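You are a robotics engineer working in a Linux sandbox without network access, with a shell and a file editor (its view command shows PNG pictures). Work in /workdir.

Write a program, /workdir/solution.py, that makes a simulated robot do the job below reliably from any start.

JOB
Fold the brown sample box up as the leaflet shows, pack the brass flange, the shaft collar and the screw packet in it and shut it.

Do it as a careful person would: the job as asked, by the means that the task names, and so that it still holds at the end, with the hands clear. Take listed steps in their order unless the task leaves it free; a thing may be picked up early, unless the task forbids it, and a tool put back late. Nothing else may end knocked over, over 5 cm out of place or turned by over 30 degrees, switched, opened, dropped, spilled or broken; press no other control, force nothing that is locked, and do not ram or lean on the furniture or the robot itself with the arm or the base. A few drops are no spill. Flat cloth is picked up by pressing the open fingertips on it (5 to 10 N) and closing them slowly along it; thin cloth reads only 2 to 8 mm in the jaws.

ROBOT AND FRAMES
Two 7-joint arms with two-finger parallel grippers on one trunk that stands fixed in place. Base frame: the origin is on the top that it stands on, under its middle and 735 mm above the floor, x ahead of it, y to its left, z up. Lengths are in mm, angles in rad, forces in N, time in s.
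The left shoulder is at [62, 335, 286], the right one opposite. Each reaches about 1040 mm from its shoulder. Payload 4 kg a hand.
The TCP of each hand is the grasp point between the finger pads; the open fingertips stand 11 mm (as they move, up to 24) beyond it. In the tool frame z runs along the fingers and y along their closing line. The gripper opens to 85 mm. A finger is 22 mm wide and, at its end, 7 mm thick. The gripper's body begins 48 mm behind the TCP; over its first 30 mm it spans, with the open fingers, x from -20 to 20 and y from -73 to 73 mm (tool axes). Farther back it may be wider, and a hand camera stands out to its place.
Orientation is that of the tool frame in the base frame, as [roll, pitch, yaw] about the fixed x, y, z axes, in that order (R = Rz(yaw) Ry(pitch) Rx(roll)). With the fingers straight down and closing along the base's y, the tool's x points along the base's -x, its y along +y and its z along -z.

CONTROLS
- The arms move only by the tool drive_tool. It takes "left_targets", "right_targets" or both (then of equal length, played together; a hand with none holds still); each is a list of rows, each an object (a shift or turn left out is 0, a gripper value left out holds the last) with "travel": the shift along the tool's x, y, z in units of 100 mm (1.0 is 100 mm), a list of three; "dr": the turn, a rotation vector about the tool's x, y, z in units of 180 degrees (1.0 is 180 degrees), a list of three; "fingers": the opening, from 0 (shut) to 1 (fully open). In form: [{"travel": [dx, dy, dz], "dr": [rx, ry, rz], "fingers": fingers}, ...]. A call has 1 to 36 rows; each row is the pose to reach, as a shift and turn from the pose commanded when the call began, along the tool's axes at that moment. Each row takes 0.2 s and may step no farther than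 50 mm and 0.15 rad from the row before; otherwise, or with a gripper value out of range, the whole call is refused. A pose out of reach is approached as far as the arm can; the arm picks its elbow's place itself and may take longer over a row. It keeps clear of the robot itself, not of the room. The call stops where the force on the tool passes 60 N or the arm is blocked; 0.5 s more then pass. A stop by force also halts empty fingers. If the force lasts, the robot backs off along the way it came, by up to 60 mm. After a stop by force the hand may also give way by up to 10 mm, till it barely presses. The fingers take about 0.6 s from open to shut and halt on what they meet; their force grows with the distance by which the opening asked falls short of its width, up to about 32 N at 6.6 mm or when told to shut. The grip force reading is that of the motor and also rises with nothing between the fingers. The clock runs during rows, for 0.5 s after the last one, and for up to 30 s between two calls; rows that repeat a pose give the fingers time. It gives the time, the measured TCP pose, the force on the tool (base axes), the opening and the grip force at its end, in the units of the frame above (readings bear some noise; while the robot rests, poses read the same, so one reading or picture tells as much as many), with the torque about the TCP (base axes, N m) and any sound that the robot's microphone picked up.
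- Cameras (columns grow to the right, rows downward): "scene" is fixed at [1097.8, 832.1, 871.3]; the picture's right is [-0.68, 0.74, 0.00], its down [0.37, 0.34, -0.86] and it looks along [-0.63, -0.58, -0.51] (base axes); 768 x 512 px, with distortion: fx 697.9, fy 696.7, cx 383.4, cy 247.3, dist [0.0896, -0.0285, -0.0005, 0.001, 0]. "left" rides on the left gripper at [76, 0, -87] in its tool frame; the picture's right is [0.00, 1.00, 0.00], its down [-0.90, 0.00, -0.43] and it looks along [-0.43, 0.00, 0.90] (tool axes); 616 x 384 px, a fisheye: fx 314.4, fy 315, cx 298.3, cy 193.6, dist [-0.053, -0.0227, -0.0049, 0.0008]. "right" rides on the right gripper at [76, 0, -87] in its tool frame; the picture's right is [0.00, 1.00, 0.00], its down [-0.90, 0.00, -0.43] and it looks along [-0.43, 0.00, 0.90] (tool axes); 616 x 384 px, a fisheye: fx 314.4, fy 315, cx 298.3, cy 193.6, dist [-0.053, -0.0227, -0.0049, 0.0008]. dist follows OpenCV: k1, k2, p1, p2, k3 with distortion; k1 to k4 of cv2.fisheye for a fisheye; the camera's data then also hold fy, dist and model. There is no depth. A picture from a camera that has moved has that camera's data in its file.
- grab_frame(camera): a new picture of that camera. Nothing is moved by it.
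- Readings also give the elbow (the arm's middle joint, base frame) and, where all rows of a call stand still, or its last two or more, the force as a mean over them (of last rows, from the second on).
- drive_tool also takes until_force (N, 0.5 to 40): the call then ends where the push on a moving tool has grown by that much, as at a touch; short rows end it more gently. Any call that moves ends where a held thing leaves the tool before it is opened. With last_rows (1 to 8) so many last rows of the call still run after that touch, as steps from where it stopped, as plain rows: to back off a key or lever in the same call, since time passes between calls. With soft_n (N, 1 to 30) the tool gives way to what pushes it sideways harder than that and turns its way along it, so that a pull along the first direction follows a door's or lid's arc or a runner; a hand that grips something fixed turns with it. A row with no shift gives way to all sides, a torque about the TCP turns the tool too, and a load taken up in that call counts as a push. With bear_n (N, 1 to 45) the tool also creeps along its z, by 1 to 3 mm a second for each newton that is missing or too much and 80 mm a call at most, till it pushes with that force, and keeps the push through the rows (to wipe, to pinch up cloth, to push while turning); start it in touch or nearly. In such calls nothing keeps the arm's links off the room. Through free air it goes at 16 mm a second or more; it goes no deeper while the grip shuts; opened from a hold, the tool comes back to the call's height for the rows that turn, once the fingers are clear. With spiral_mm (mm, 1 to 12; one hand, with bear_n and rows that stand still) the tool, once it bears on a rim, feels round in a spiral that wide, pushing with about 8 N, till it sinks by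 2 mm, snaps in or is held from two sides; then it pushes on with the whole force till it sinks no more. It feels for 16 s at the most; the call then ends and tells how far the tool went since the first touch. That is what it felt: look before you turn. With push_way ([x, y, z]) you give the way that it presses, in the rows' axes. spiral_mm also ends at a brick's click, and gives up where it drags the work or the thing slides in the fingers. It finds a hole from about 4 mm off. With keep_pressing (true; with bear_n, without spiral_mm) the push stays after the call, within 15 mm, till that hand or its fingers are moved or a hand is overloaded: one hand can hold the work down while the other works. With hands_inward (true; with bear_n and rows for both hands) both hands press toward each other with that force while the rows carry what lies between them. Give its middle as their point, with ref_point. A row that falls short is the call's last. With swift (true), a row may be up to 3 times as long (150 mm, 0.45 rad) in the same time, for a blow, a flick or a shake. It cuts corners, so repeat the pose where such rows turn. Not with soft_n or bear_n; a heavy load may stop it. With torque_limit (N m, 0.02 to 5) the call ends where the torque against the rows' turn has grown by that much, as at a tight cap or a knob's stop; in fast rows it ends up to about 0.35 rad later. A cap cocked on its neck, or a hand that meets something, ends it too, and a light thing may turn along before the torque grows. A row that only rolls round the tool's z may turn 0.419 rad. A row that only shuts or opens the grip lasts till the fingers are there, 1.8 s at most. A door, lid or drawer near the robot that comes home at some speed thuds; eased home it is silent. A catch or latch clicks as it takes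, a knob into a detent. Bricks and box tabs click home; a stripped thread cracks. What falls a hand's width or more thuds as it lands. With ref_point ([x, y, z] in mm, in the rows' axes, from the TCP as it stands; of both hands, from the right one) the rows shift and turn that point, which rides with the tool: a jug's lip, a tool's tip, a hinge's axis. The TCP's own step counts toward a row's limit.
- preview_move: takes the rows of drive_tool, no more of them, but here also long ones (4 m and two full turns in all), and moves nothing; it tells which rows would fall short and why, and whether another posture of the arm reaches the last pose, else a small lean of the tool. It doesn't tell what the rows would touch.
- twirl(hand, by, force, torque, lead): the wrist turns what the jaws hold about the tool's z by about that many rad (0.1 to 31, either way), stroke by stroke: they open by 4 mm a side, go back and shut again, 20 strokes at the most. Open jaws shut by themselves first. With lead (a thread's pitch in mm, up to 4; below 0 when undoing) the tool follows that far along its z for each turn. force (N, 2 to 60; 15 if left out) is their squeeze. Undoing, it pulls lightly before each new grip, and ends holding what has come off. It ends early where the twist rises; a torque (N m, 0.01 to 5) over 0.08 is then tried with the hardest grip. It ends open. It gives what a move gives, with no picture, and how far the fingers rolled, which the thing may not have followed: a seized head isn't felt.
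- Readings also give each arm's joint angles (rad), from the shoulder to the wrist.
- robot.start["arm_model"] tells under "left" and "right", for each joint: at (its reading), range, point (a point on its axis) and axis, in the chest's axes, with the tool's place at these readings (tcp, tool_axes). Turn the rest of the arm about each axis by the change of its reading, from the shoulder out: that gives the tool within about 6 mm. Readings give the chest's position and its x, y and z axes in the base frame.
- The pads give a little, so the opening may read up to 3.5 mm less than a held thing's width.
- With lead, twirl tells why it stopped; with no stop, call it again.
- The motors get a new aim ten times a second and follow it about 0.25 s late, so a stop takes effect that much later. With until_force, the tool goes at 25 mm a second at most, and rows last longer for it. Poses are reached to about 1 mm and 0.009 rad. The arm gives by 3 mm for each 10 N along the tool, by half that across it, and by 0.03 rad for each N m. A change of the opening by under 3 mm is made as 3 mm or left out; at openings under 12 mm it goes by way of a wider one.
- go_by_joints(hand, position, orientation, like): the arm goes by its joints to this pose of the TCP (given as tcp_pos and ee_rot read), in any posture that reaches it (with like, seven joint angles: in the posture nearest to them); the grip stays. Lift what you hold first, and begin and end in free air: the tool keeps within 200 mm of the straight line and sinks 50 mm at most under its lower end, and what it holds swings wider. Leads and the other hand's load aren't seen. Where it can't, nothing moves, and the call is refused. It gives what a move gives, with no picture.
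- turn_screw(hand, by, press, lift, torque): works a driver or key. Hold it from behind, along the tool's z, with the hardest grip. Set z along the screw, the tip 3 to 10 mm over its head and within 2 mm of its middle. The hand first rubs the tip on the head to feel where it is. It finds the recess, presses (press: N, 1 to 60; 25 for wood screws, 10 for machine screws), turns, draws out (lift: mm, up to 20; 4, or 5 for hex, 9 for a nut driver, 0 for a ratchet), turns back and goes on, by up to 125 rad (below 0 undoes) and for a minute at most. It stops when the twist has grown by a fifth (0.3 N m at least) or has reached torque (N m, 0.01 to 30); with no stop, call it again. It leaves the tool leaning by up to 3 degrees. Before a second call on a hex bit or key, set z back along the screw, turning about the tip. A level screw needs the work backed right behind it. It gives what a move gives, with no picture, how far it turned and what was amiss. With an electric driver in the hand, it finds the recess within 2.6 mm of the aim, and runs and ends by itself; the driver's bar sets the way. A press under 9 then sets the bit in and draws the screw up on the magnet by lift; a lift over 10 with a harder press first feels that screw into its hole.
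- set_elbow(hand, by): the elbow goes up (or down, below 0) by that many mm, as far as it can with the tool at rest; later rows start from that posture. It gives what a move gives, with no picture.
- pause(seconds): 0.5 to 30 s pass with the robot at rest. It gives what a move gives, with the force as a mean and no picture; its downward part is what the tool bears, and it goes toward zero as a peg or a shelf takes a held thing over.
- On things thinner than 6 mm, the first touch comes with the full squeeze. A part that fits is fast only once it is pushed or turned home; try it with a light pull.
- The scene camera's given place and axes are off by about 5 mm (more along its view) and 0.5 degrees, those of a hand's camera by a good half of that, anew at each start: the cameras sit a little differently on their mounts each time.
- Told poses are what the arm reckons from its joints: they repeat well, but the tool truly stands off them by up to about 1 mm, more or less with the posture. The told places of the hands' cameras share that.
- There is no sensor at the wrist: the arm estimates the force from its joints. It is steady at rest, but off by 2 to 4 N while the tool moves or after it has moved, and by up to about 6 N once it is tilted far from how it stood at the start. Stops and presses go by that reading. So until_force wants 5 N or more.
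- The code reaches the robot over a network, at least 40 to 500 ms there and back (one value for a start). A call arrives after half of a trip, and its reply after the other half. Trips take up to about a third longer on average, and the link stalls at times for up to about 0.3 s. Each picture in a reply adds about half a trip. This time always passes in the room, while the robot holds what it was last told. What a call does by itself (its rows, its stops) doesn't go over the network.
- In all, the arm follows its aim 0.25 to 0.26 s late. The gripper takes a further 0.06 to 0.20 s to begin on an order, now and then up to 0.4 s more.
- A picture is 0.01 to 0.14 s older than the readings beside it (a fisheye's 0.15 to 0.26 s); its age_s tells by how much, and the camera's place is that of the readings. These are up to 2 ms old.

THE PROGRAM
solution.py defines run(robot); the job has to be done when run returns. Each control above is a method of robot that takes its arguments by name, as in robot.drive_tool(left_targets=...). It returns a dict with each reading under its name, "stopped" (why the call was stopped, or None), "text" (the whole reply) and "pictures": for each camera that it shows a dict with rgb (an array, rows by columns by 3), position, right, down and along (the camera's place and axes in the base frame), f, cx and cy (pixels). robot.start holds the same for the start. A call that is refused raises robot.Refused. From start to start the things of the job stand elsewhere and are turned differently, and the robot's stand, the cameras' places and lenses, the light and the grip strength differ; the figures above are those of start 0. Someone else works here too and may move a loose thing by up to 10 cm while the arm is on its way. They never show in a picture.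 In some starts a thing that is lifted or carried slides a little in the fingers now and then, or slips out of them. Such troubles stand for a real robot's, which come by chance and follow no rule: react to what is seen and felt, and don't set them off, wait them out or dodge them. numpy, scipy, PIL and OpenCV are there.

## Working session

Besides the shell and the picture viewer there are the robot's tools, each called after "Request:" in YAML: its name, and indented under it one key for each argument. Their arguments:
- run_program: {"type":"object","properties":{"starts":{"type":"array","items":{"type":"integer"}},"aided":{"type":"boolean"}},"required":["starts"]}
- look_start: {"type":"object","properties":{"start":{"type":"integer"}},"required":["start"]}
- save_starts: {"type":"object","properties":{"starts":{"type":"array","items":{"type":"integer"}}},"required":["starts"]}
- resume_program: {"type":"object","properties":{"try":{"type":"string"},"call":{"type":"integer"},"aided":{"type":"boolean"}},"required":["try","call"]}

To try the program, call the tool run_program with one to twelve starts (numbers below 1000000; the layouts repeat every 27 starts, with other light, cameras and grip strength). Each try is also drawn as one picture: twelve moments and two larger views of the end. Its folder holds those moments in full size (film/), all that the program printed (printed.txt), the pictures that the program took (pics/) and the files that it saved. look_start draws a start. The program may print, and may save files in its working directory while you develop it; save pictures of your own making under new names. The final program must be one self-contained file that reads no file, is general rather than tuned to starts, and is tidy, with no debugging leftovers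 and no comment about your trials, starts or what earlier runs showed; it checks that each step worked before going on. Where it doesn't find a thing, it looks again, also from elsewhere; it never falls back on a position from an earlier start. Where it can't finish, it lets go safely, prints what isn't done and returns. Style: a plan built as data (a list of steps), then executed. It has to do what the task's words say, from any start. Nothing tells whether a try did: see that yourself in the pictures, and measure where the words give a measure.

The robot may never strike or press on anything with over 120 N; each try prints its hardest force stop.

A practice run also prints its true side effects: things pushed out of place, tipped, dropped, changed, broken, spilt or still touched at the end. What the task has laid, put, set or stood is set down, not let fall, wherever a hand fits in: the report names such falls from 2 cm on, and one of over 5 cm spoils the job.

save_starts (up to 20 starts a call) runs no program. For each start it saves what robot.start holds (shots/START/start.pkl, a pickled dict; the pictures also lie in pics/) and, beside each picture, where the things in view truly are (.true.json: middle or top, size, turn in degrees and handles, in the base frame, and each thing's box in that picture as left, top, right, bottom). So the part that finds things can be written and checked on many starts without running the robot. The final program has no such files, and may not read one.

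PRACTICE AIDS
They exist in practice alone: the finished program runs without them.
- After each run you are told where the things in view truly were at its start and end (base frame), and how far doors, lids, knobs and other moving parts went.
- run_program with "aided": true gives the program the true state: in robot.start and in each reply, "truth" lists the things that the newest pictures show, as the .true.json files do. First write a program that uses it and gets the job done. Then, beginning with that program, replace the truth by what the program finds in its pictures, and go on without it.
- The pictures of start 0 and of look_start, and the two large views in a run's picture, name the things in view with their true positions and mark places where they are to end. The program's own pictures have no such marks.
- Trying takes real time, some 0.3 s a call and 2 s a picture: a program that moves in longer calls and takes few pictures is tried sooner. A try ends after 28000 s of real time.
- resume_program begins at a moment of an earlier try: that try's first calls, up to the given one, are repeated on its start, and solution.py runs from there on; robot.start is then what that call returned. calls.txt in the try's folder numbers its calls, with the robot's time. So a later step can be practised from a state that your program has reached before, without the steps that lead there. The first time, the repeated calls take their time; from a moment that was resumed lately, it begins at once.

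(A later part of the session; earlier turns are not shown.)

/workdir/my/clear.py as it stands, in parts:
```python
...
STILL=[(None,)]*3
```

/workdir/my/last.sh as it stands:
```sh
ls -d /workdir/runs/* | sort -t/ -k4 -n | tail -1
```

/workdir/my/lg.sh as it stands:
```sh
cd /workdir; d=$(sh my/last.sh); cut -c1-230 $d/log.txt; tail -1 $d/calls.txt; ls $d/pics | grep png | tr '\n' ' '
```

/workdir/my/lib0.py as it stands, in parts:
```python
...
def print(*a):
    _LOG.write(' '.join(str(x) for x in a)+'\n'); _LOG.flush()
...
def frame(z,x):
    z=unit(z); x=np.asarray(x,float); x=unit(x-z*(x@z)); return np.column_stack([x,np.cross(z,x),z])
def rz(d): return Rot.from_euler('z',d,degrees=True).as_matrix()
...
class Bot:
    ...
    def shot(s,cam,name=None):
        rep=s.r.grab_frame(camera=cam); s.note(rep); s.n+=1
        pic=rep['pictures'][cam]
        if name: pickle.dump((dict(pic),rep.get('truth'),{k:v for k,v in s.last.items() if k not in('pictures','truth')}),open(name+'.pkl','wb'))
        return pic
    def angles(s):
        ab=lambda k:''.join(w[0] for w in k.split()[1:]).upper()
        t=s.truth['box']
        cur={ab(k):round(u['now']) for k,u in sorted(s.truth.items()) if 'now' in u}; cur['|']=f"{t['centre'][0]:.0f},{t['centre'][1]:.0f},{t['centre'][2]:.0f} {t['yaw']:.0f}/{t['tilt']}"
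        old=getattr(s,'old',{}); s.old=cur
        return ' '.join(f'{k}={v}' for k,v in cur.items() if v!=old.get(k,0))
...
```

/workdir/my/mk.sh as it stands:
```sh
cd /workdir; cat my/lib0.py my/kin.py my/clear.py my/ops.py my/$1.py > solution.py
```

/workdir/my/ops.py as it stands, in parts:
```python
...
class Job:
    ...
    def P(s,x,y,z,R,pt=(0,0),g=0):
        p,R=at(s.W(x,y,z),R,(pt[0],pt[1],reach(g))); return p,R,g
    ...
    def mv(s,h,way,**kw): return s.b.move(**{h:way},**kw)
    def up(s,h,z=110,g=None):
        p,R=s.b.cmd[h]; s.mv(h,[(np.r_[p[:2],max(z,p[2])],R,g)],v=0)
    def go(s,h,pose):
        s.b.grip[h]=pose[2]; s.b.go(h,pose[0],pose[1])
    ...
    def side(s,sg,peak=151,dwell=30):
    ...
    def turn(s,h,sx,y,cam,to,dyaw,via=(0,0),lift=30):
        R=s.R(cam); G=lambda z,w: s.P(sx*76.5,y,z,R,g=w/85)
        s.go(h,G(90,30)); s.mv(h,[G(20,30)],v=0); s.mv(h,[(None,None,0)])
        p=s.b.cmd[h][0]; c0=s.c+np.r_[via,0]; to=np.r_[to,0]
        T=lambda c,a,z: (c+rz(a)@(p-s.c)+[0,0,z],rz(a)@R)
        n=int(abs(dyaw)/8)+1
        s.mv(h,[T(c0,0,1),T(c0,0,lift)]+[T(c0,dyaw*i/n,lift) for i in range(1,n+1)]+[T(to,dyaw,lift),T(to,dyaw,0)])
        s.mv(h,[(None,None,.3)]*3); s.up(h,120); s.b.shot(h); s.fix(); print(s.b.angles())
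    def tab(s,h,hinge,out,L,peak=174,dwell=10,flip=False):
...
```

View /workdir/my/a.png

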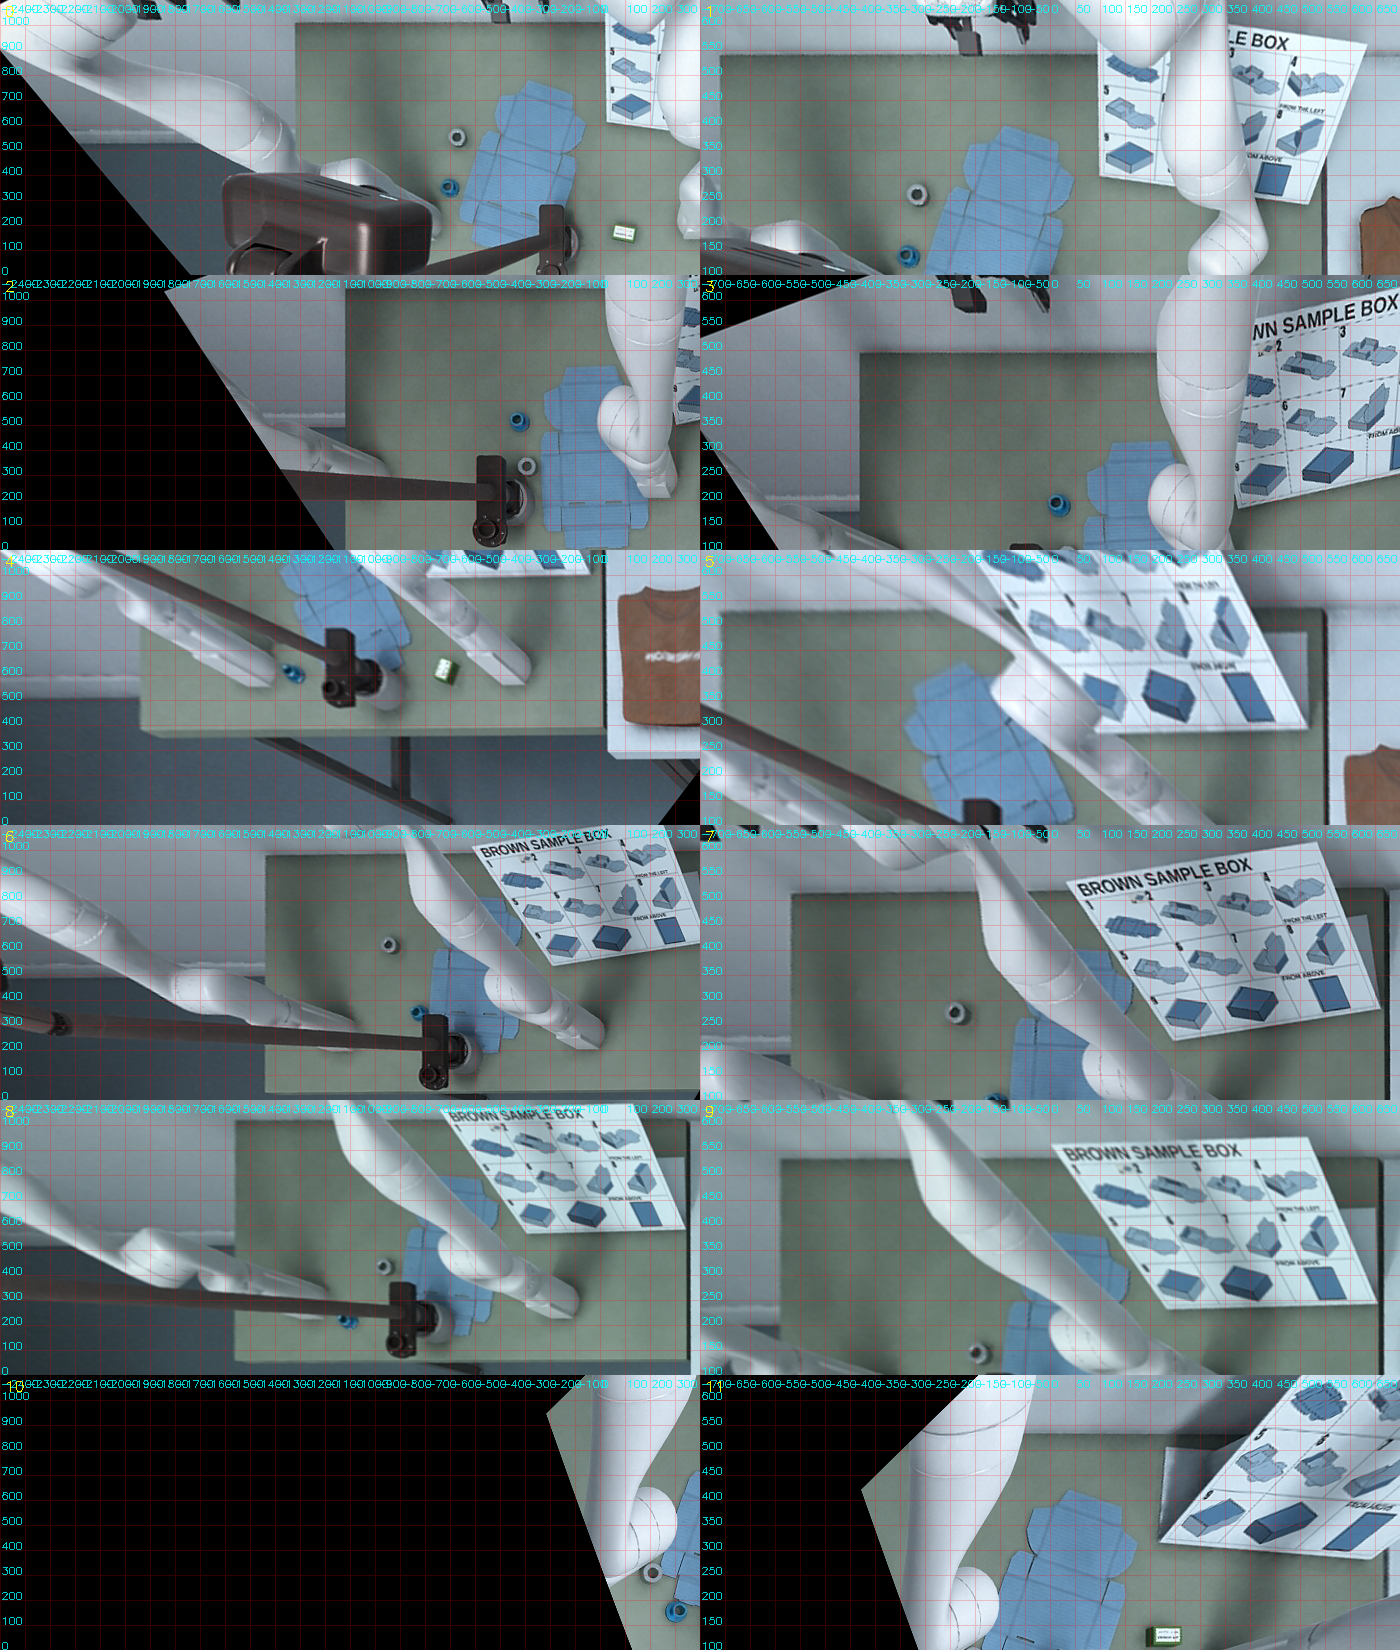

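```bash
cd /workdir
cat > my/e19.py <<'E'
BASE=170
def run(robot):
    j=Job(robot); b=j.b; j.c=np.array([135,-1,0]); j.B=rz(-90); b.O,b.B=j.c,j.B
    j.up('right',120); b.go('left',(340,260,170),frame([0,0,-1],[0,-1,0]))
    j.turn('right',1,10,90,(195,25),45,via=(50,20),lift=3)
    R=j.R(0); G=lambda z,w: j.P(40,-58.3,z,R,g=w/85)
    j.go('right',G(90,30)); j.mv('right',[G(14,30)],v=0); j.mv('right',[(None,None,0)])
    R=j.R(-90); h='left'
    tip=lambda y,z: j.P(-35,y,z,R,(11,0))
    j.go('left',tip(228,90)); b.shot(h)
    def arc(c,a,r,n=-2): a=np.radians(a); return tip(c+r*np.cos(a)-n*np.sin(a),1.5+r*np.sin(a)+n*np.cos(a))
    j.mv(h,[tip(228,40),tip(228,12),tip(228,4),tip(228,1.5),tip(228,0)],v=0)
    j.mv(h,[arc(106.5,0,114,-1.5),arc(106.5,1.5,111.5)]+[arc(106.5,a,111) for a in(4,8,14,20,30,40,50,55)]); b.shot(h)
    j.mv(h,[arc(106.5,55,125),arc(106.5,35,135),tip(225,30)]); b.shot(h); print(b.angles())
    E=lambda a: tip(106.5+113*np.cos(np.radians(a)),113*np.sin(np.radians(a))-18)
    j.mv(h,[E(a) for a in(25,35,45,55,65,75,85,95)]); j.r.pause(seconds=2)
    j.mv(h,[E(a) for a in(80,65,50,40)]+[tip(215,70),tip(215,6)]); b.shot(h); print(b.angles())
    j.mv(h,[tip(170,6),tip(140,10),tip(120,16)]); b.shot(h)
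    j.mv(h,[tip(108,18)]); b.shot(h)
    T=lambda a,o: tip(61.5+45*np.cos(np.radians(a))+1.5-o,16+45*np.sin(np.radians(a)))
    j.mv(h,[T(10,4),T(20,5),T(30,5),T(40,5)]); b.shot(h)
    j.mv(h,[T(50,5),T(60,5),T(70,5)]); b.shot(h)
    j.mv(h,[tip(65,55),tip(58,50)]); b.shot(h); b.shot('scene'); print(b.angles())
E
sh my/mk.sh e19
```

```text
(no output)
```

Request:
resume_program:
  try: "034_start20"
  call: 170
  aided: true

```text
start 20: the program ran to its end; ended at 519 s after 21 calls; force stops 1, the hardest at 60 N; side effects: sample box front is still touched; sample box inner is still touched; sample box lid is still touched; sample box flap is still touched; picture: runs/039_start20/film.png
truly, at the start (base frame, mm): brown sample box middle [234.0, -3.0, 2.0], turned 85.0 degrees; brass flange middle [256.0, -243.0, 9.0], turned 132.0 degrees; brown sample box inside top [232.0, -3.0, 3.0], turned 85.0 degrees; shaft collar middle [142.0, -176.0, 9.0], turned -160.0 degrees; screw packet middle [85.0, 182.0, 9.0], turned 123.0 degrees; brown sample box right front ear middle [329.0, 87.0, 2.0], turned to -0.0 degrees (shut 90.0, open 0.0); brown sample box inner wall middle [369.0, -16.0, 2.0], turned to -0.0 degrees (shut 90.0, open 0.0); brown sample box wall top middle [344.0, -13.0, 2.0], turned to -0.0 degrees (shut 90.0, open 0.0); brown sample box front wall middle [318.0, -11.0, 2.0], turned to -0.0 degrees (shut 90.0, open 0.0); brown sample box right side middle [243.0, 95.0, 2.0], turned to -0.0 degrees (shut 90.0, open 0.0); brown sample box left front ear middle [311.0, -110.0, 2.0], turned to -0.0 degrees (shut 90.0, open 0.0); brown sample box right back ear middle [160.0, 103.0, 2.0], turned to 0.0 degrees (shut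 90.0, open 0.0); brown sample box left side middle [225.0, -102.0, 2.0], turned to -0.0 degrees (shut 90.0, open 0.0); brown sample box back wall middle [150.0, 4.0, 2.0], turned to -0.0 degrees (shut 90.0, open 0.0); brown sample box left back ear middle [142.0, -94.0, 2.0], turned to 0.0 degrees (shut 90.0, open 0.0); brown sample box right lid wing middle [77.0, 100.0, 2.0], turned to 0.0 degrees (shut 90.0, open 0.0)
truly, at the end (base frame, mm): brown sample box middle [189.0, 19.0, 2.0], turned -44.0 degrees; brass flange middle [256.0, -243.0, 9.0], turned 132.0 degrees; brown sample box inside top [191.0, 20.0, 3.0], turned -44.0 degrees; shaft collar middle [91.0, -162.0, 9.0], turned -161.0 degrees; screw packet middle [85.0, 182.0, 9.0], turned 123.0 degrees; brown sample box wall top middle [149.0, -23.0, 47.0], turned to 91.7 degrees (shut 90.0, open 0.0); brown sample box front wall middle [147.0, -25.0, 24.0], turned to 90.3 degrees (shut 90.0, open 0.0); brown sample box inner wall middle [151.0, -21.0, 24.0], turned to 89.0 degrees (shut 90.0, open 0.0); brown sample box lid flap middle [257.0, 88.0, 111.0], turned to 103.0 degrees (shut 90.0, open 0.0); brown sample box right side middle [244.0, -35.0, 24.0], turned to 89.5 degrees (shut 90.0, open 0.0); brown sample box lid middle [267.0, 98.0, 58.0], turned to 86.1 degrees (shut 90.0, open 0.0); brown sample box left lid wing middle [205.0, 135.0, 62.0], turned to 95.9 degrees (shut 90.0, open 0.0); brown sample box right back ear middle [268.0, 25.0, 24.0], turned to 87.5 degrees (shut 90.0, open 0.0); brown sample box left side middle [135.0, 72.0, 24.0], turned to 89.7 degrees (shut 90.0, open 0.0); brown sample box right lid wing middle [305.0, 39.0, 62.0], turned to 102.6 degrees (shut 90.0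, open 0.0); brown sample box left back ear middle [194.0, 97.0, 24.0], turned to 88.6 degrees (shut 90.0, open 0.0)
truly, parts that move: brown sample box right front ear turns from 90 (shut) to 0 (open) degrees: -0 at the start, -0 to 89.8 on the way, 89.8 at the end; brown sample box inner wall turns from 90 (shut) to 0 (open) degrees: -0 at the start, -0 to 89 on the way, 89 at the end; brown sample box wall top turns from 90 (shut) to 0 (open) degrees: -0 at the start, -0 to 91.8 on the way, 91.7 at the end; brown sample box front wall turns from 90 (shut) to 0 (open) degrees: -0 at the start, -0 to 90.3 on the way, 90.3 at the end; brown sample box right side turns from 90 (shut) to 0 (open) degrees: -0 at the start, -0 to 89.5 on the way, 89.5 at the end; brown sample box left front ear turns from 90 (shut) to 0 (open) degrees: -0 at the start, -0 to -0 on the way, -0 at the end; brown sample box right back ear turns from 90 (shut) to 0 (open) degrees: 0 at the start, 0 to 87.6 on the way, 87.5 at the end; brown sample box left side turns from 90 (shut) to 0 (open) degrees: -0 at the start, -0 to 89.7 on the way, 89.7 at the end
```

```bash
cd /workdir; sh my/lg.sh
```

```text
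#176 r [76.1  9.  42.6]   F [ 1  0 -1] o3   FW=89 IW=88 LBE=89 LLW=96 LS=90 LF=103 RBE=88 RLW=103 RS=90 WT=92 |=135,-1,2 -90/0
#177 r [ 20.9 120.2  42.8]   F [-1  2  0] o3   |=195,26,2 -45/0
#178 r [ 20.9 120.3  42.8]   F [-1  2 -1] o26   
RFE=90
#183 r [ 39.5 -59.2  36.2]   F [1 0 0] o10   FW=90 IW=89
#187 l [-34.8 184.  118. ] err [0.2 1.2 2.7]  F [0 6 4]    L=47 |=193,23,2 -45/0
#189 l [-34.7 236.2  54.9]   F [0 1 1]    L=16 |=194,26,2 -45/0

#191 l [-34.8 115.7 137.6] err [ 0.2  8.  19. ]  F [-1  0  5]   ['stopped in row 8 (left hand): the force on the tool passed its limit at 60 N (the readings are from after the stop); the commanded pose is now the measured one'] L=
191 518.8 s drive_tool
210_left.png 220_right.png 226_left.png 229_left.png 231_left.png 
```

```bash
cd /workdir; cat > my/e20.py <<'E'
BASE=180
def run(robot):
    j=Job(robot); b=j.b; j.c=np.array([195,26,0]); j.B=rz(-45); b.O,b.B=j.c,j.B
    R=j.R(-60,-20,14)
    j.go('right',j.P(45,-66,90,R)); j.mv('right',[j.P(45,-66,54,R)],v=0)
    j.mv('right',STILL,bear_n=22,keep_pressing=True,push_way=list(R.T@[0,0,-1]))
    R=j.R(-90); h='left'
    tip=lambda y,z: j.P(-25,y,z,R,(11,0))
    j.go('left',tip(228,90)); b.shot(h)
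    def arc(c,a,r,n=-2): a=np.radians(a); return tip(c+r*np.cos(a)-n*np.sin(a),1.5+r*np.sin(a)+n*np.cos(a))
    j.mv(h,[tip(228,40),tip(228,12),tip(228,4),tip(228,1.5),tip(228,0)],v=0)
    j.mv(h,[arc(106.5,0,114,-1.5),arc(106.5,1.5,111.5)]+[arc(106.5,a,111) for a in(4,8,14,20,30,40,50,60,70,80,90,97)]); j.r.pause(seconds=10); b.shot(h)
    j.mv(h,[arc(106.5,a,111.5) for a in(85,70,55,45)]+[tip(215,70),tip(215,5)]); b.shot(h); print(b.angles())
    j.mv(h,[tip(170,5),tip(140,9),tip(120,12)]); b.shot(h)
    j.mv(h,[tip(109,12)]); b.shot(h)
    T=lambda a,o: tip(61.5+45*np.cos(np.radians(a))+1.5-o,12+45*np.sin(np.radians(a)))
    j.mv(h,[T(10,4),T(20,5),T(30,5),T(40,5)]); b.shot(h)
    j.mv(h,[T(50,5),T(60,5),T(70,5)]); b.shot(h)
    j.mv(h,[tip(65,55),tip(58,54)]); b.shot(h); b.shot('scene'); print(b.angles())
E
sh my/mk.sh e20
```

```text
(no output)
```

Request:
resume_program:
  try: "039_start20"
  call: 180
  aided: true

```text
start 20: the program ran to its end; ended at 544 s after 22 calls; force stops 0; side effects: sample box front is still touched; sample box roll is still touched; sample box lid is still touched; picture: runs/040_start20/film.png
truly, at the start (base frame, mm): brown sample box middle [234.0, -3.0, 2.0], turned 85.0 degrees; brass flange middle [256.0, -243.0, 9.0], turned 132.0 degrees; brown sample box inside top [232.0, -3.0, 3.0], turned 85.0 degrees; shaft collar middle [142.0, -176.0, 9.0], turned -160.0 degrees; screw packet middle [85.0, 182.0, 9.0], turned 123.0 degrees; brown sample box right front ear middle [329.0, 87.0, 2.0], turned to -0.0 degrees (shut 90.0, open 0.0); brown sample box inner wall middle [369.0, -16.0, 2.0], turned to -0.0 degrees (shut 90.0, open 0.0); brown sample box wall top middle [344.0, -13.0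, 2.0], turned to -0.0 degrees (shut 90.0, open 0.0); brown sample box front wall middle [318.0, -11.0, 2.0], turned to -0.0 degrees (shut 90.0, open 0.0); brown sample box right side middle [243.0, 95.0, 2.0], turned to -0.0 degrees (shut 90.0, open 0.0); brown sample box left front ear middle [311.0, -110.0, 2.0], turned to -0.0 degrees (shut 90.0, open 0.0); brown sample box right back ear middle [160.0, 103.0, 2.0], turned to 0.0 degrees (shut 90.0, open 0.0); brown sample box left side middle [225.0, -102.0, 2.0], turned to -0.0 degrees (shut 90.0, open 0.0); brown sample box back wall middle [150.0, 4.0, 2.0], turned to -0.0 degrees (shut 90.0, open 0.0); brown sample box left back ear middle [142.0, -94.0, 2.0], turned to 0.0 degrees (shut 90.0, open 0.0); brown sample box right lid wing middle [77.0, 100.0, 2.0], turned to 0.0 degrees (shut 90.0, open 0.0)
truly, at the end (base frame, mm): brown sample box middle [193.0, 26.0, 1.0], turned -44.0 degrees; brass flange middle [256.0, -243.0, 9.0], turned 132.0 degrees; shaft collar middle [91.0, -162.0, 9.0], turned -161.0 degrees; screw packet middle [85.0, 182.0, 9.0], turned 123.0 degrees; brown sample box lid middle [214.0, 48.0, 84.0], turned to 59.7 degrees (shut 90.0, open 0.0); brown sample box wall top middle [154.0, -16.0, 46.0], turned to 91.5 degrees (shut 90.0, open 0.0); brown sample box back wall middle [239.0, 74.0, 24.0], turned to 77.4 degrees (shut 90.0, open 0.0); brown sample box left back ear middle [192.0, 100.0, 24.0], turned to 103.4 degrees (shut 90.0, open 0.0); brown sample box front wall middle [151.0, -18.0, 24.0], turned to 90.5 degrees (shut 90.0, open 0.0); brown sample box inner wall middle [156.0, -13.0, 24.0], turned to 87.6 degrees (shut 90.0, open 0.0); brown sample box left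 lid wing middle [154.0, 87.0, 74.0], turned to 95.3 degrees (shut 90.0, open 0.0); brown sample box lid flap middle [179.0, 11.0, 107.0], turned to 103.4 degrees (shut 90.0, open 0.0); brown sample box right side middle [249.0, -27.0, 24.0], turned to 89.5 degrees (shut 90.0, open 0.0); brown sample box right lid wing middle [255.0, -9.0, 74.0], turned to 102.6 degrees (shut 90.0, open 0.0); brown sample box left side middle [138.0, 79.0, 24.0], turned to 89.7 degrees (shut 90.0, open 0.0); leaflet middle [-133.0, 340.0, 133.0], turned 95.0 degrees
truly, parts that move: brown sample box right front ear turns from 90 (shut) to 0 (open) degrees: -0 at the start, -0 to 90 on the way, 90 at the end; brown sample box inner wall turns from 90 (shut) to 0 (open) degrees: -0 at the start, -0 to 87.6 on the way, 87.6 at the end; brown sample box wall top turns from 90 (shut) to 0 (open) degrees: -0 at the start, -0 to 91.6 on the way, 91.5 at the end; brown sample box front wall turns from 90 (shut) to 0 (open) degrees: -0 at the start, -0 to 90.5 on the way, 90.5 at the end; brown sample box right side turns from 90 (shut) to 0 (open) degrees: -0 at the start, -0 to 89.5 on the way, 89.5 at the end; brown sample box left front ear turns from 90 (shut) to 0 (open) degrees: -0 at the start, -0 to -0 on the way, -0 at the end; brown sample box right back ear turns from 90 (shut) to 0 (open) degrees: 0 at the start, 0 to 94 on the way, 94 at the end; brown sample box left side turns from 90 (shut) to 0 (open) degrees: -0 at the start, -0 to 89.7 on the way, 89.7 at the end
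```

```bash
cd /workdir; sh my/lg.sh
```

```text
#183 r [ 50.9 -66.9  69.4] err [ 0.5  1.1 -7.9]  F [ 1 -1 23]    FW=90 IW=88 LBE=89 LLW=96 LS=90 LF=103 RBE=88 RFE=90 RS=90 WT=92 |=195,26,2 -45/0
#187 l [-25.5 105.9 138.2] err [-0.5 -0.1  2.3]  F [-1  2  3]    L=95 LF=104 RLW=103
#190 l [-25.2 225.2  30.6] err [-0.2 -0.8  1.6]  F [-1  1  2]    L=48

#192 l [-25.6 129.7  37.7] err [-0.6 -1.3  1.7]  F [-1  1  3]    BW=4 L=85
#194 l [-25.6 119.4  37.6] err [-0.6 -0.6  1.6]  F [-1  1  2]    BW=5 L=90
#196 l [-26.  104.   66.9] err [-1.   0.5  2. ]  F [1 5 1]    BW=33 L=80 |=194,26,3 -44/1
#198 l [-26.3  85.   80.3] err [-1.3  0.6  2. ]  F [-2  4  1]    BW=59 LBE=100 L=64 RBE=94 |=193,26,2 -44/0
#200 l [-25.9  69.3  82.1] err [-0.9  0.3  4.1]  F [-2  4  8]    BW=77 LBE=105 LLW=95 L=60 LF=103 |=193,26,1 -44/0
LBE=104
202 543.1 s grab_frame
221_right.png 227_left.png 231_left.png 234_left.png 236_left.png 238_left.png 240_left.png 242_left.png 244_left.png 245_scene.png 
```

```bash
cd /workdir; cat > my/e21.py <<'E'
BASE=202
def run(robot):
    j=Job(robot); b=j.b; j.c=np.array([193.5,26,0]); j.B=rz(-44.3); b.O,b.B=j.c,j.B
    R=j.R(-90); h='left'
    tip=lambda y,z: j.P(-25,y,z,R,(11,0))
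    for w in([(52,54),(46,54)],[(40,56),(32,55)],[(24,53),(15,50)],[(5,48),(-5,46.5)],[(-15,45.5),(-25,45)]):
        j.mv(h,[tip(*p) for p in w]); b.shot(h); print(b.angles())
    j.mv(h,[tip(-25,120)]); b.shot(h); print(b.angles())
    j.up('right',150); j.r.pause(seconds=20); b.shot(h); b.shot('scene'); print(b.angles())
E
sh my/mk.sh e21
```

```text
(no output)
```

Request:
resume_program:
  try: "040_start20"
  call: 202
  aided: true

```text
start 20: the program ran to its end; ended at 580 s after 16 calls; force stops 0; side effects: sample box lid is still touched; picture: runs/041_start20/film.png
truly, at the start (base frame, mm): brown sample box middle [234.0, -3.0, 2.0], turned 85.0 degrees; brass flange middle [256.0, -243.0, 9.0], turned 132.0 degrees; brown sample box inside top [232.0, -3.0, 3.0], turned 85.0 degrees; shaft collar middle [142.0, -176.0, 9.0], turned -160.0 degrees; screw packet middle [85.0, 182.0, 9.0], turned 123.0 degrees; brown sample box right front ear middle [329.0, 87.0, 2.0], turned to -0.0 degrees (shut 90.0, open 0.0); brown sample box inner wall middle [369.0, -16.0, 2.0], turned to -0.0 degrees (shut 90.0, open 0.0); brown sample box wall top middle [344.0, -13.0, 2.0], turned to -0.0 degrees (shut 90.0, open 0.0); brown sample box front wall middle [318.0, -11.0, 2.0], turned to -0.0 degrees (shut 90.0, open 0.0); brown sample box right side middle [243.0, 95.0, 2.0], turned to -0.0 degrees (shut 90.0, open 0.0); brown sample box left front ear middle [311.0, -110.0, 2.0], turned to -0.0 degrees (shut 90.0, open 0.0); brown sample box right back ear middle [160.0, 103.0, 2.0], turned to 0.0 degrees (shut 90.0, open 0.0); brown sample box left side middle [225.0, -102.0, 2.0], turned to -0.0 degrees (shut 90.0, open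 0.0); brown sample box back wall middle [150.0, 4.0, 2.0], turned to -0.0 degrees (shut 90.0, open 0.0); brown sample box left back ear middle [142.0, -94.0, 2.0], turned to 0.0 degrees (shut 90.0, open 0.0); brown sample box right lid wing middle [77.0, 100.0, 2.0], turned to 0.0 degrees (shut 90.0, open 0.0)
truly, at the end (base frame, mm): brown sample box middle [193.0, 26.0, 2.0], turned -43.0 degrees; brass flange middle [256.0, -243.0, 9.0], turned 132.0 degrees; brown sample box inside top [194.0, 28.0, 3.0], turned -43.0 degrees; shaft collar middle [91.0, -162.0, 9.0], turned -161.0 degrees; screw packet middle [85.0, 182.0, 9.0], turned 123.0 degrees; brown sample box lid flap middle [176.0, 8.0, 101.0], turned to 102.9 degrees (shut 90.0, open 0.0); brown sample box lid middle [211.0, 46.0, 82.0], turned to 61.5 degrees (shut 90.0, open 0.0); brown sample box left lid wing middle [152.0, 85.0, 71.0], turned to 95.3 degrees (shut 90.0, open 0.0); brown sample box wall top middle [153.0, -16.0, 46.0], turned to 91.4 degrees (shut 90.0, open 0.0); brown sample box right lid wing middle [253.0, -10.0, 71.0], turned to 102.5 degrees (shut 90.0, open 0.0); brown sample box inner wall middle [156.0, -13.0, 24.0], turned to 87.7 degrees (shut 90.0, open 0.0); brown sample box front wall middle [151.0, -19.0, 24.0], turned to 89.4 degrees (shut 90.0, open 0.0); brown sample box left side middle [138.0, 79.0, 24.0], turned to 89.6 degrees (shut 90.0, open 0.0); brown sample box right side middle [249.0, -26.0, 24.0], turned to 89.6 degrees (shut 90.0, open 0.0); brown sample box left back ear middle [196.0, 104.0, 24.0], turned to 88.8 degrees (shut 90.0, open 0.0); brown sample box back wall middle [239.0, 74.0, 24.0], turned to 78.9 degrees (shut 90.0, open 0.0)
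truly, parts that move: brown sample box right front ear turns from 90 (shut) to 0 (open) degrees: -0 at the start, -0 to 90 on the way, 89.6 at the end; brown sample box inner wall turns from 90 (shut) to 0 (open) degrees: -0 at the start, -0 to 87.7 on the way, 87.7 at the end; brown sample box wall top turns from 90 (shut) to 0 (open) degrees: -0 at the start, -0 to 91.6 on the way, 91.4 at the end; brown sample box front wall turns from 90 (shut) to 0 (open) degrees: -0 at the start, -0 to 90.5 on the way, 89.4 at the end; brown sample box right side turns from 90 (shut) to 0 (open) degrees: -0 at the start, -0 to 89.6 on the way, 89.6 at the end; brown sample box left front ear turns from 90 (shut) to 0 (open) degrees: -0 at the start, -0 to 90 on the way, 90 at the end; brown sample box right back ear turns from 90 (shut) to 0 (open) degrees: 0 at the start, 0 to 94 on the way, 88.7 at the end; brown sample box left side turns from 90 (shut) to 0 (open) degrees: -0 at the start, -0 to 89.7 on the way, 89.6 at the end
```

```bash
cd /workdir; sh my/lg.sh
```

```text
#203 l [-24.9  55.9  76.6] err [ 0.1 -1.1 -1.4]  F [-1  3  2]    BW=88 FW=90 IW=88 LBE=89 LLW=95 L=77 LF=103 RFE=90 RLW=103 RS=90 WT=92 |=193,26,2 -44/0

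#205 l [-24.2  41.8  77.3] err [ 0.8 -1.2 -1.7]  F [0 4 3]    BW=90 LBE=90 L=79

#207 l [-25.   25.2  72.8]   F [-1  3  3]  c23  LS=90 L=88 |=193,26,2 -43/0

#209 l [-24.6   5.2  69. ] err [ 0.4 -0.8 -1.5]  F [-1  3  3]  c15  L=93 RLW=102

#211 l [-25.2 -14.8  67.6] err [-0.2 -0.8 -1.4]  F [0 2 2]  c13  

#213 l [-24.7 -15.  142.8] err [ 0.3 -1.  -1.2]  F [0 0 1]  c4  L=61 RBE=89
L=62
FW=89 LBE=89 WT=91
218 579.2 s grab_frame
246_scene.png 248_left.png 250_left.png 252_left.png 254_left.png 256_left.png 258_left.png 262_left.png 263_scene.png 
```

```bash
cd /workdir
cat >> my/ops.py <<'E'
    def lid_up(s,h,x,R,dz=0,dwell=10):
        tip=lambda y,z: s.P(x,y,z+dz,R,(11,0))
        s.go(h,tip(228,90))
        def arc(c,a,r,n=-2): a=np.radians(a); return tip(c+r*np.cos(a)-n*np.sin(a),1.5+r*np.sin(a)+n*np.cos(a))
        s.mv(h,[tip(228,40),tip(228,12),tip(228,4),tip(228,1.5),tip(228,0)],v=0)
        s.mv(h,[arc(106.5,0,114,-1.5),arc(106.5,1.5,111.5)]+[arc(106.5,a,111) for a in(4,8,14,20,30,40,50,60,70,80,90,97)]); s.r.pause(seconds=dwell)
        s.mv(h,[arc(106.5,a,111.5) for a in(85,70,55,45)]+[tip(215,70),tip(215,5)]); s.b.shot(h); print(s.b.angles())
        T=lambda a,o: tip(61.5+45*np.cos(np.radians(a))+1.5-o,12+45*np.sin(np.radians(a)))
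        s.mv(h,[tip(170,5),tip(140,9),tip(120,12),tip(109,12)]+[T(a,5) for a in(10,20,30,40,50,60,70)]+[tip(65,55)]); s.b.shot(h); print(s.b.angles())
        return tip
E
cat > my/e22.py <<'E'
BASE=162
def run(robot):
    j=Job(robot); b=j.b; j.c=np.array([135.5,0,0]); j.B=rz(-90); b.O,b.B=j.c,j.B
    j.tab('left',(-30,219.5),90,37.5,peak=140,dwell=.5)
    j.up('right',120); b.go('left',(340,260,170),frame([0,0,-1],[0,-1,0])); j.c=np.array([135,-1,0])
    j.turn('right',1,10,90,(235,60),90,via=(70,40),lift=3)
    R=j.R(-90,-90,20); P=lambda z: j.P(-40,-52.8,z,R,(-11,0))
    j.go('right',P(95)); j.mv('right',[P(56)],v=0)
    j.mv('right',STILL,bear_n=20,keep_pressing=True,push_way=list(R.T@[0,0,-1]))
    h='left'; tip=j.lid_up(h,30,j.R(-90,0,15),1.8)
    for w in([(58,54),(52,54)],[(46,54),(40,55)],[(32,54),(24,52)],[(15,49),(5,47)],[(-15,45),(-25,44)]):
        j.mv(h,[tip(*p) for p in w]); b.shot(h); print(b.angles())
    j.mv(h,[tip(-15,120)]); b.shot(h); print(b.angles())
    j.up('right',150); j.r.pause(seconds=20); b.shot(h); print(b.angles())
E
sh my/mk.sh e22
```

```text
(no output)
```

Request:
resume_program:
  try: "034_start20"
  call: 162
  aided: true

```text
start 20: the program ran to its end; ended at 503 s after 22 calls; force stops 1, the hardest at 63 N; side effects: sample box roll is still touched; picture: runs/042_start20/film.png
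truly, at the start (base frame, mm): brown sample box middle [234.0, -3.0, 2.0], turned 85.0 degrees; brass flange middle [256.0, -243.0, 9.0], turned 132.0 degrees; brown sample box inside top [232.0, -3.0, 3.0], turned 85.0 degrees; shaft collar middle [142.0, -176.0, 9.0], turned -160.0 degrees; screw packet middle [85.0, 182.0, 9.0], turned 123.0 degrees; brown sample box right front ear middle [329.0, 87.0, 2.0], turned to -0.0 degrees (shut 90.0, open 0.0); brown sample box inner wall middle [369.0, -16.0, 2.0], turned to -0.0 degrees (shut 90.0, open 0.0); brown sample box wall top middle [344.0, -13.0, 2.0], turned to -0.0 degrees (shut 90.0, open 0.0); brown sample box front wall middle [318.0, -11.0, 2.0], turned to -0.0 degrees (shut 90.0, open 0.0); brown sample box right side middle [243.0, 95.0, 2.0], turned to -0.0 degrees (shut 90.0, open 0.0); brown sample box left front ear middle [311.0, -110.0, 2.0], turned to -0.0 degrees (shut 90.0, open 0.0); brown sample box right back ear middle [160.0, 103.0, 2.0], turned to 0.0 degrees (shut 90.0, open 0.0); brown sample box left side middle [225.0, -102.0, 2.0], turned to -0.0 degrees (shut 90.0, open 0.0); brown sample box back wall middle [150.0, 4.0, 2.0], turned to -0.0 degrees (shut 90.0, open 0.0); brown sample box left back ear middle [142.0, -94.0, 2.0], turned to 0.0 degrees (shut 90.0, open 0.0); brown sample box right lid wing middle [77.0, 100.0, 2.0], turned to 0.0 degrees (shut 90.0, open 0.0)
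truly, at the end (base frame, mm): brown sample box middle [233.0, 48.0, 2.0], turned -2.0 degrees; brass flange middle [256.0, -243.0, 9.0], turned 132.0 degrees; brown sample box inside top [233.0, 50.0, 3.0], turned -2.0 degrees; shaft collar middle [91.0, -162.0, 9.0], turned -161.0 degrees; screw packet middle [85.0, 182.0, 9.0], turned 123.0 degrees; brown sample box wall top middle [231.0, -9.0, 46.0], turned to 90.7 degrees (shut 90.0, open 0.0); brown sample box lid flap middle [239.0, 280.0, 15.0], turned to 49.1 degrees (shut 90.0, open 0.0); brown sample box front wall middle [231.0, -13.0, 24.0], turned to 90.6 degrees (shut 90.0, open 0.0); brown sample box inner wall middle [231.0, -6.0, 24.0], turned to 88.3 degrees (shut 90.0, open 0.0); brown sample box left side middle [156.0, 50.0, 24.0], turned to 89.7 degrees (shut 90.0, open 0.0); brown sample box right lid wing middle [306.0, 212.0, 18.0], turned to 102.6 degrees (shut 90.0, open 0.0); brown sample box lid middle [237.0, 212.0, 2.0], turned to -0.1 degrees (shut 90.0, open 0.0); brown sample box left back ear middle [183.0, 109.0, 24.0], turned to 88.5 degrees (shut 90.0, open 0.0); brown sample box right side middle [309.0, 46.0, 24.0], turned to 89.7 degrees (shut 90.0, open 0.0); brown sample box left lid wing middle [167.0, 216.0, 18.0], turned to 95.9 degrees (shut 90.0, open 0.0); brown sample box right back ear middle [286.0, 106.0, 24.0], turned to 87.6 degrees (shut 90.0, open 0.0)
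truly, parts that move: brown sample box right front ear turns from 90 (shut) to 0 (open) degrees: -0 at the start, -0 to 90 on the way, 90 at the end; brown sample box inner wall turns from 90 (shut) to 0 (open) degrees: -0 at the start, -0 to 88.3 on the way, 88.3 at the end; brown sample box wall top turns from 90 (shut) to 0 (open) degrees: -0 at the start, -0 to 91.7 on the way, 90.7 at the end; brown sample box front wall turns from 90 (shut) to 0 (open) degrees: -0 at the start, -0 to 90.6 on the way, 90.6 at the end; brown sample box right side turns from 90 (shut) to 0 (open) degrees: -0 at the start, -0 to 89.7 on the way, 89.7 at the end; brown sample box left front ear turns from 90 (shut) to 0 (open) degrees: -0 at the start, -0 to -0 on the way, -0 at the end; brown sample box right back ear turns from 90 (shut) to 0 (open) degrees: 0 at the start, 0 to 87.6 on the way, 87.6 at the end; brown sample box left side turns from 90 (shut) to 0 (open) degrees: -0 at the start, -0 to 89.8 on the way, 89.7 at the end
```

```bash
cd /workdir; sh my/lg.sh
```

```text
#165 l [-30.1 266.4  23.8] err [-0.1  4.9  0.5]  F [-2 10  2]    IW=88 LBE=89 LLW=96 LS=90 LF=1 RBE=88 RLW=103 RS=90 WT=92 |=136,0,2 -90/0
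#166 l [-29.3 233.4  57.6] err [0.7 0.9 1.1]  F [-1  3  2]  c23  LF=86 |=135,-1,2 -90/0
#167 l [-29.8 208.9  45.4]   F [0 2 2]  c7  LF=138
#169 l [-29.1 255.1  93.8]   F [0 1 2]    LF=77
#175 r [78.   9.4 42.5]   F [ 1 -1  1] o3   FW=89 |=136,-1,2 -90/0
#176 r [-69.6 176.   42.4]   F [0 2 0] o3   |=235,60,2 0/0
#177 r [-69.6 176.1  42.4]   F [0 2 0] o26   
RFE=90
#182 r [-40.3 -70.4  69.1] err [-0.3  0.9 -5.7]  F [-1 -1 21]    FW=90
#184 l [ 35.9 248.8  55.1] err [-0.3  9.8 30.1] rot 1.7 F [1 1 0]   ['stopped in row 5 (left hand): the force on the tool passed its limit at 63 N (the readings are from after the stop); the commanded pose is now the measured one'
184 502.3 s drive_tool
199_left.png 218_right.png 
```

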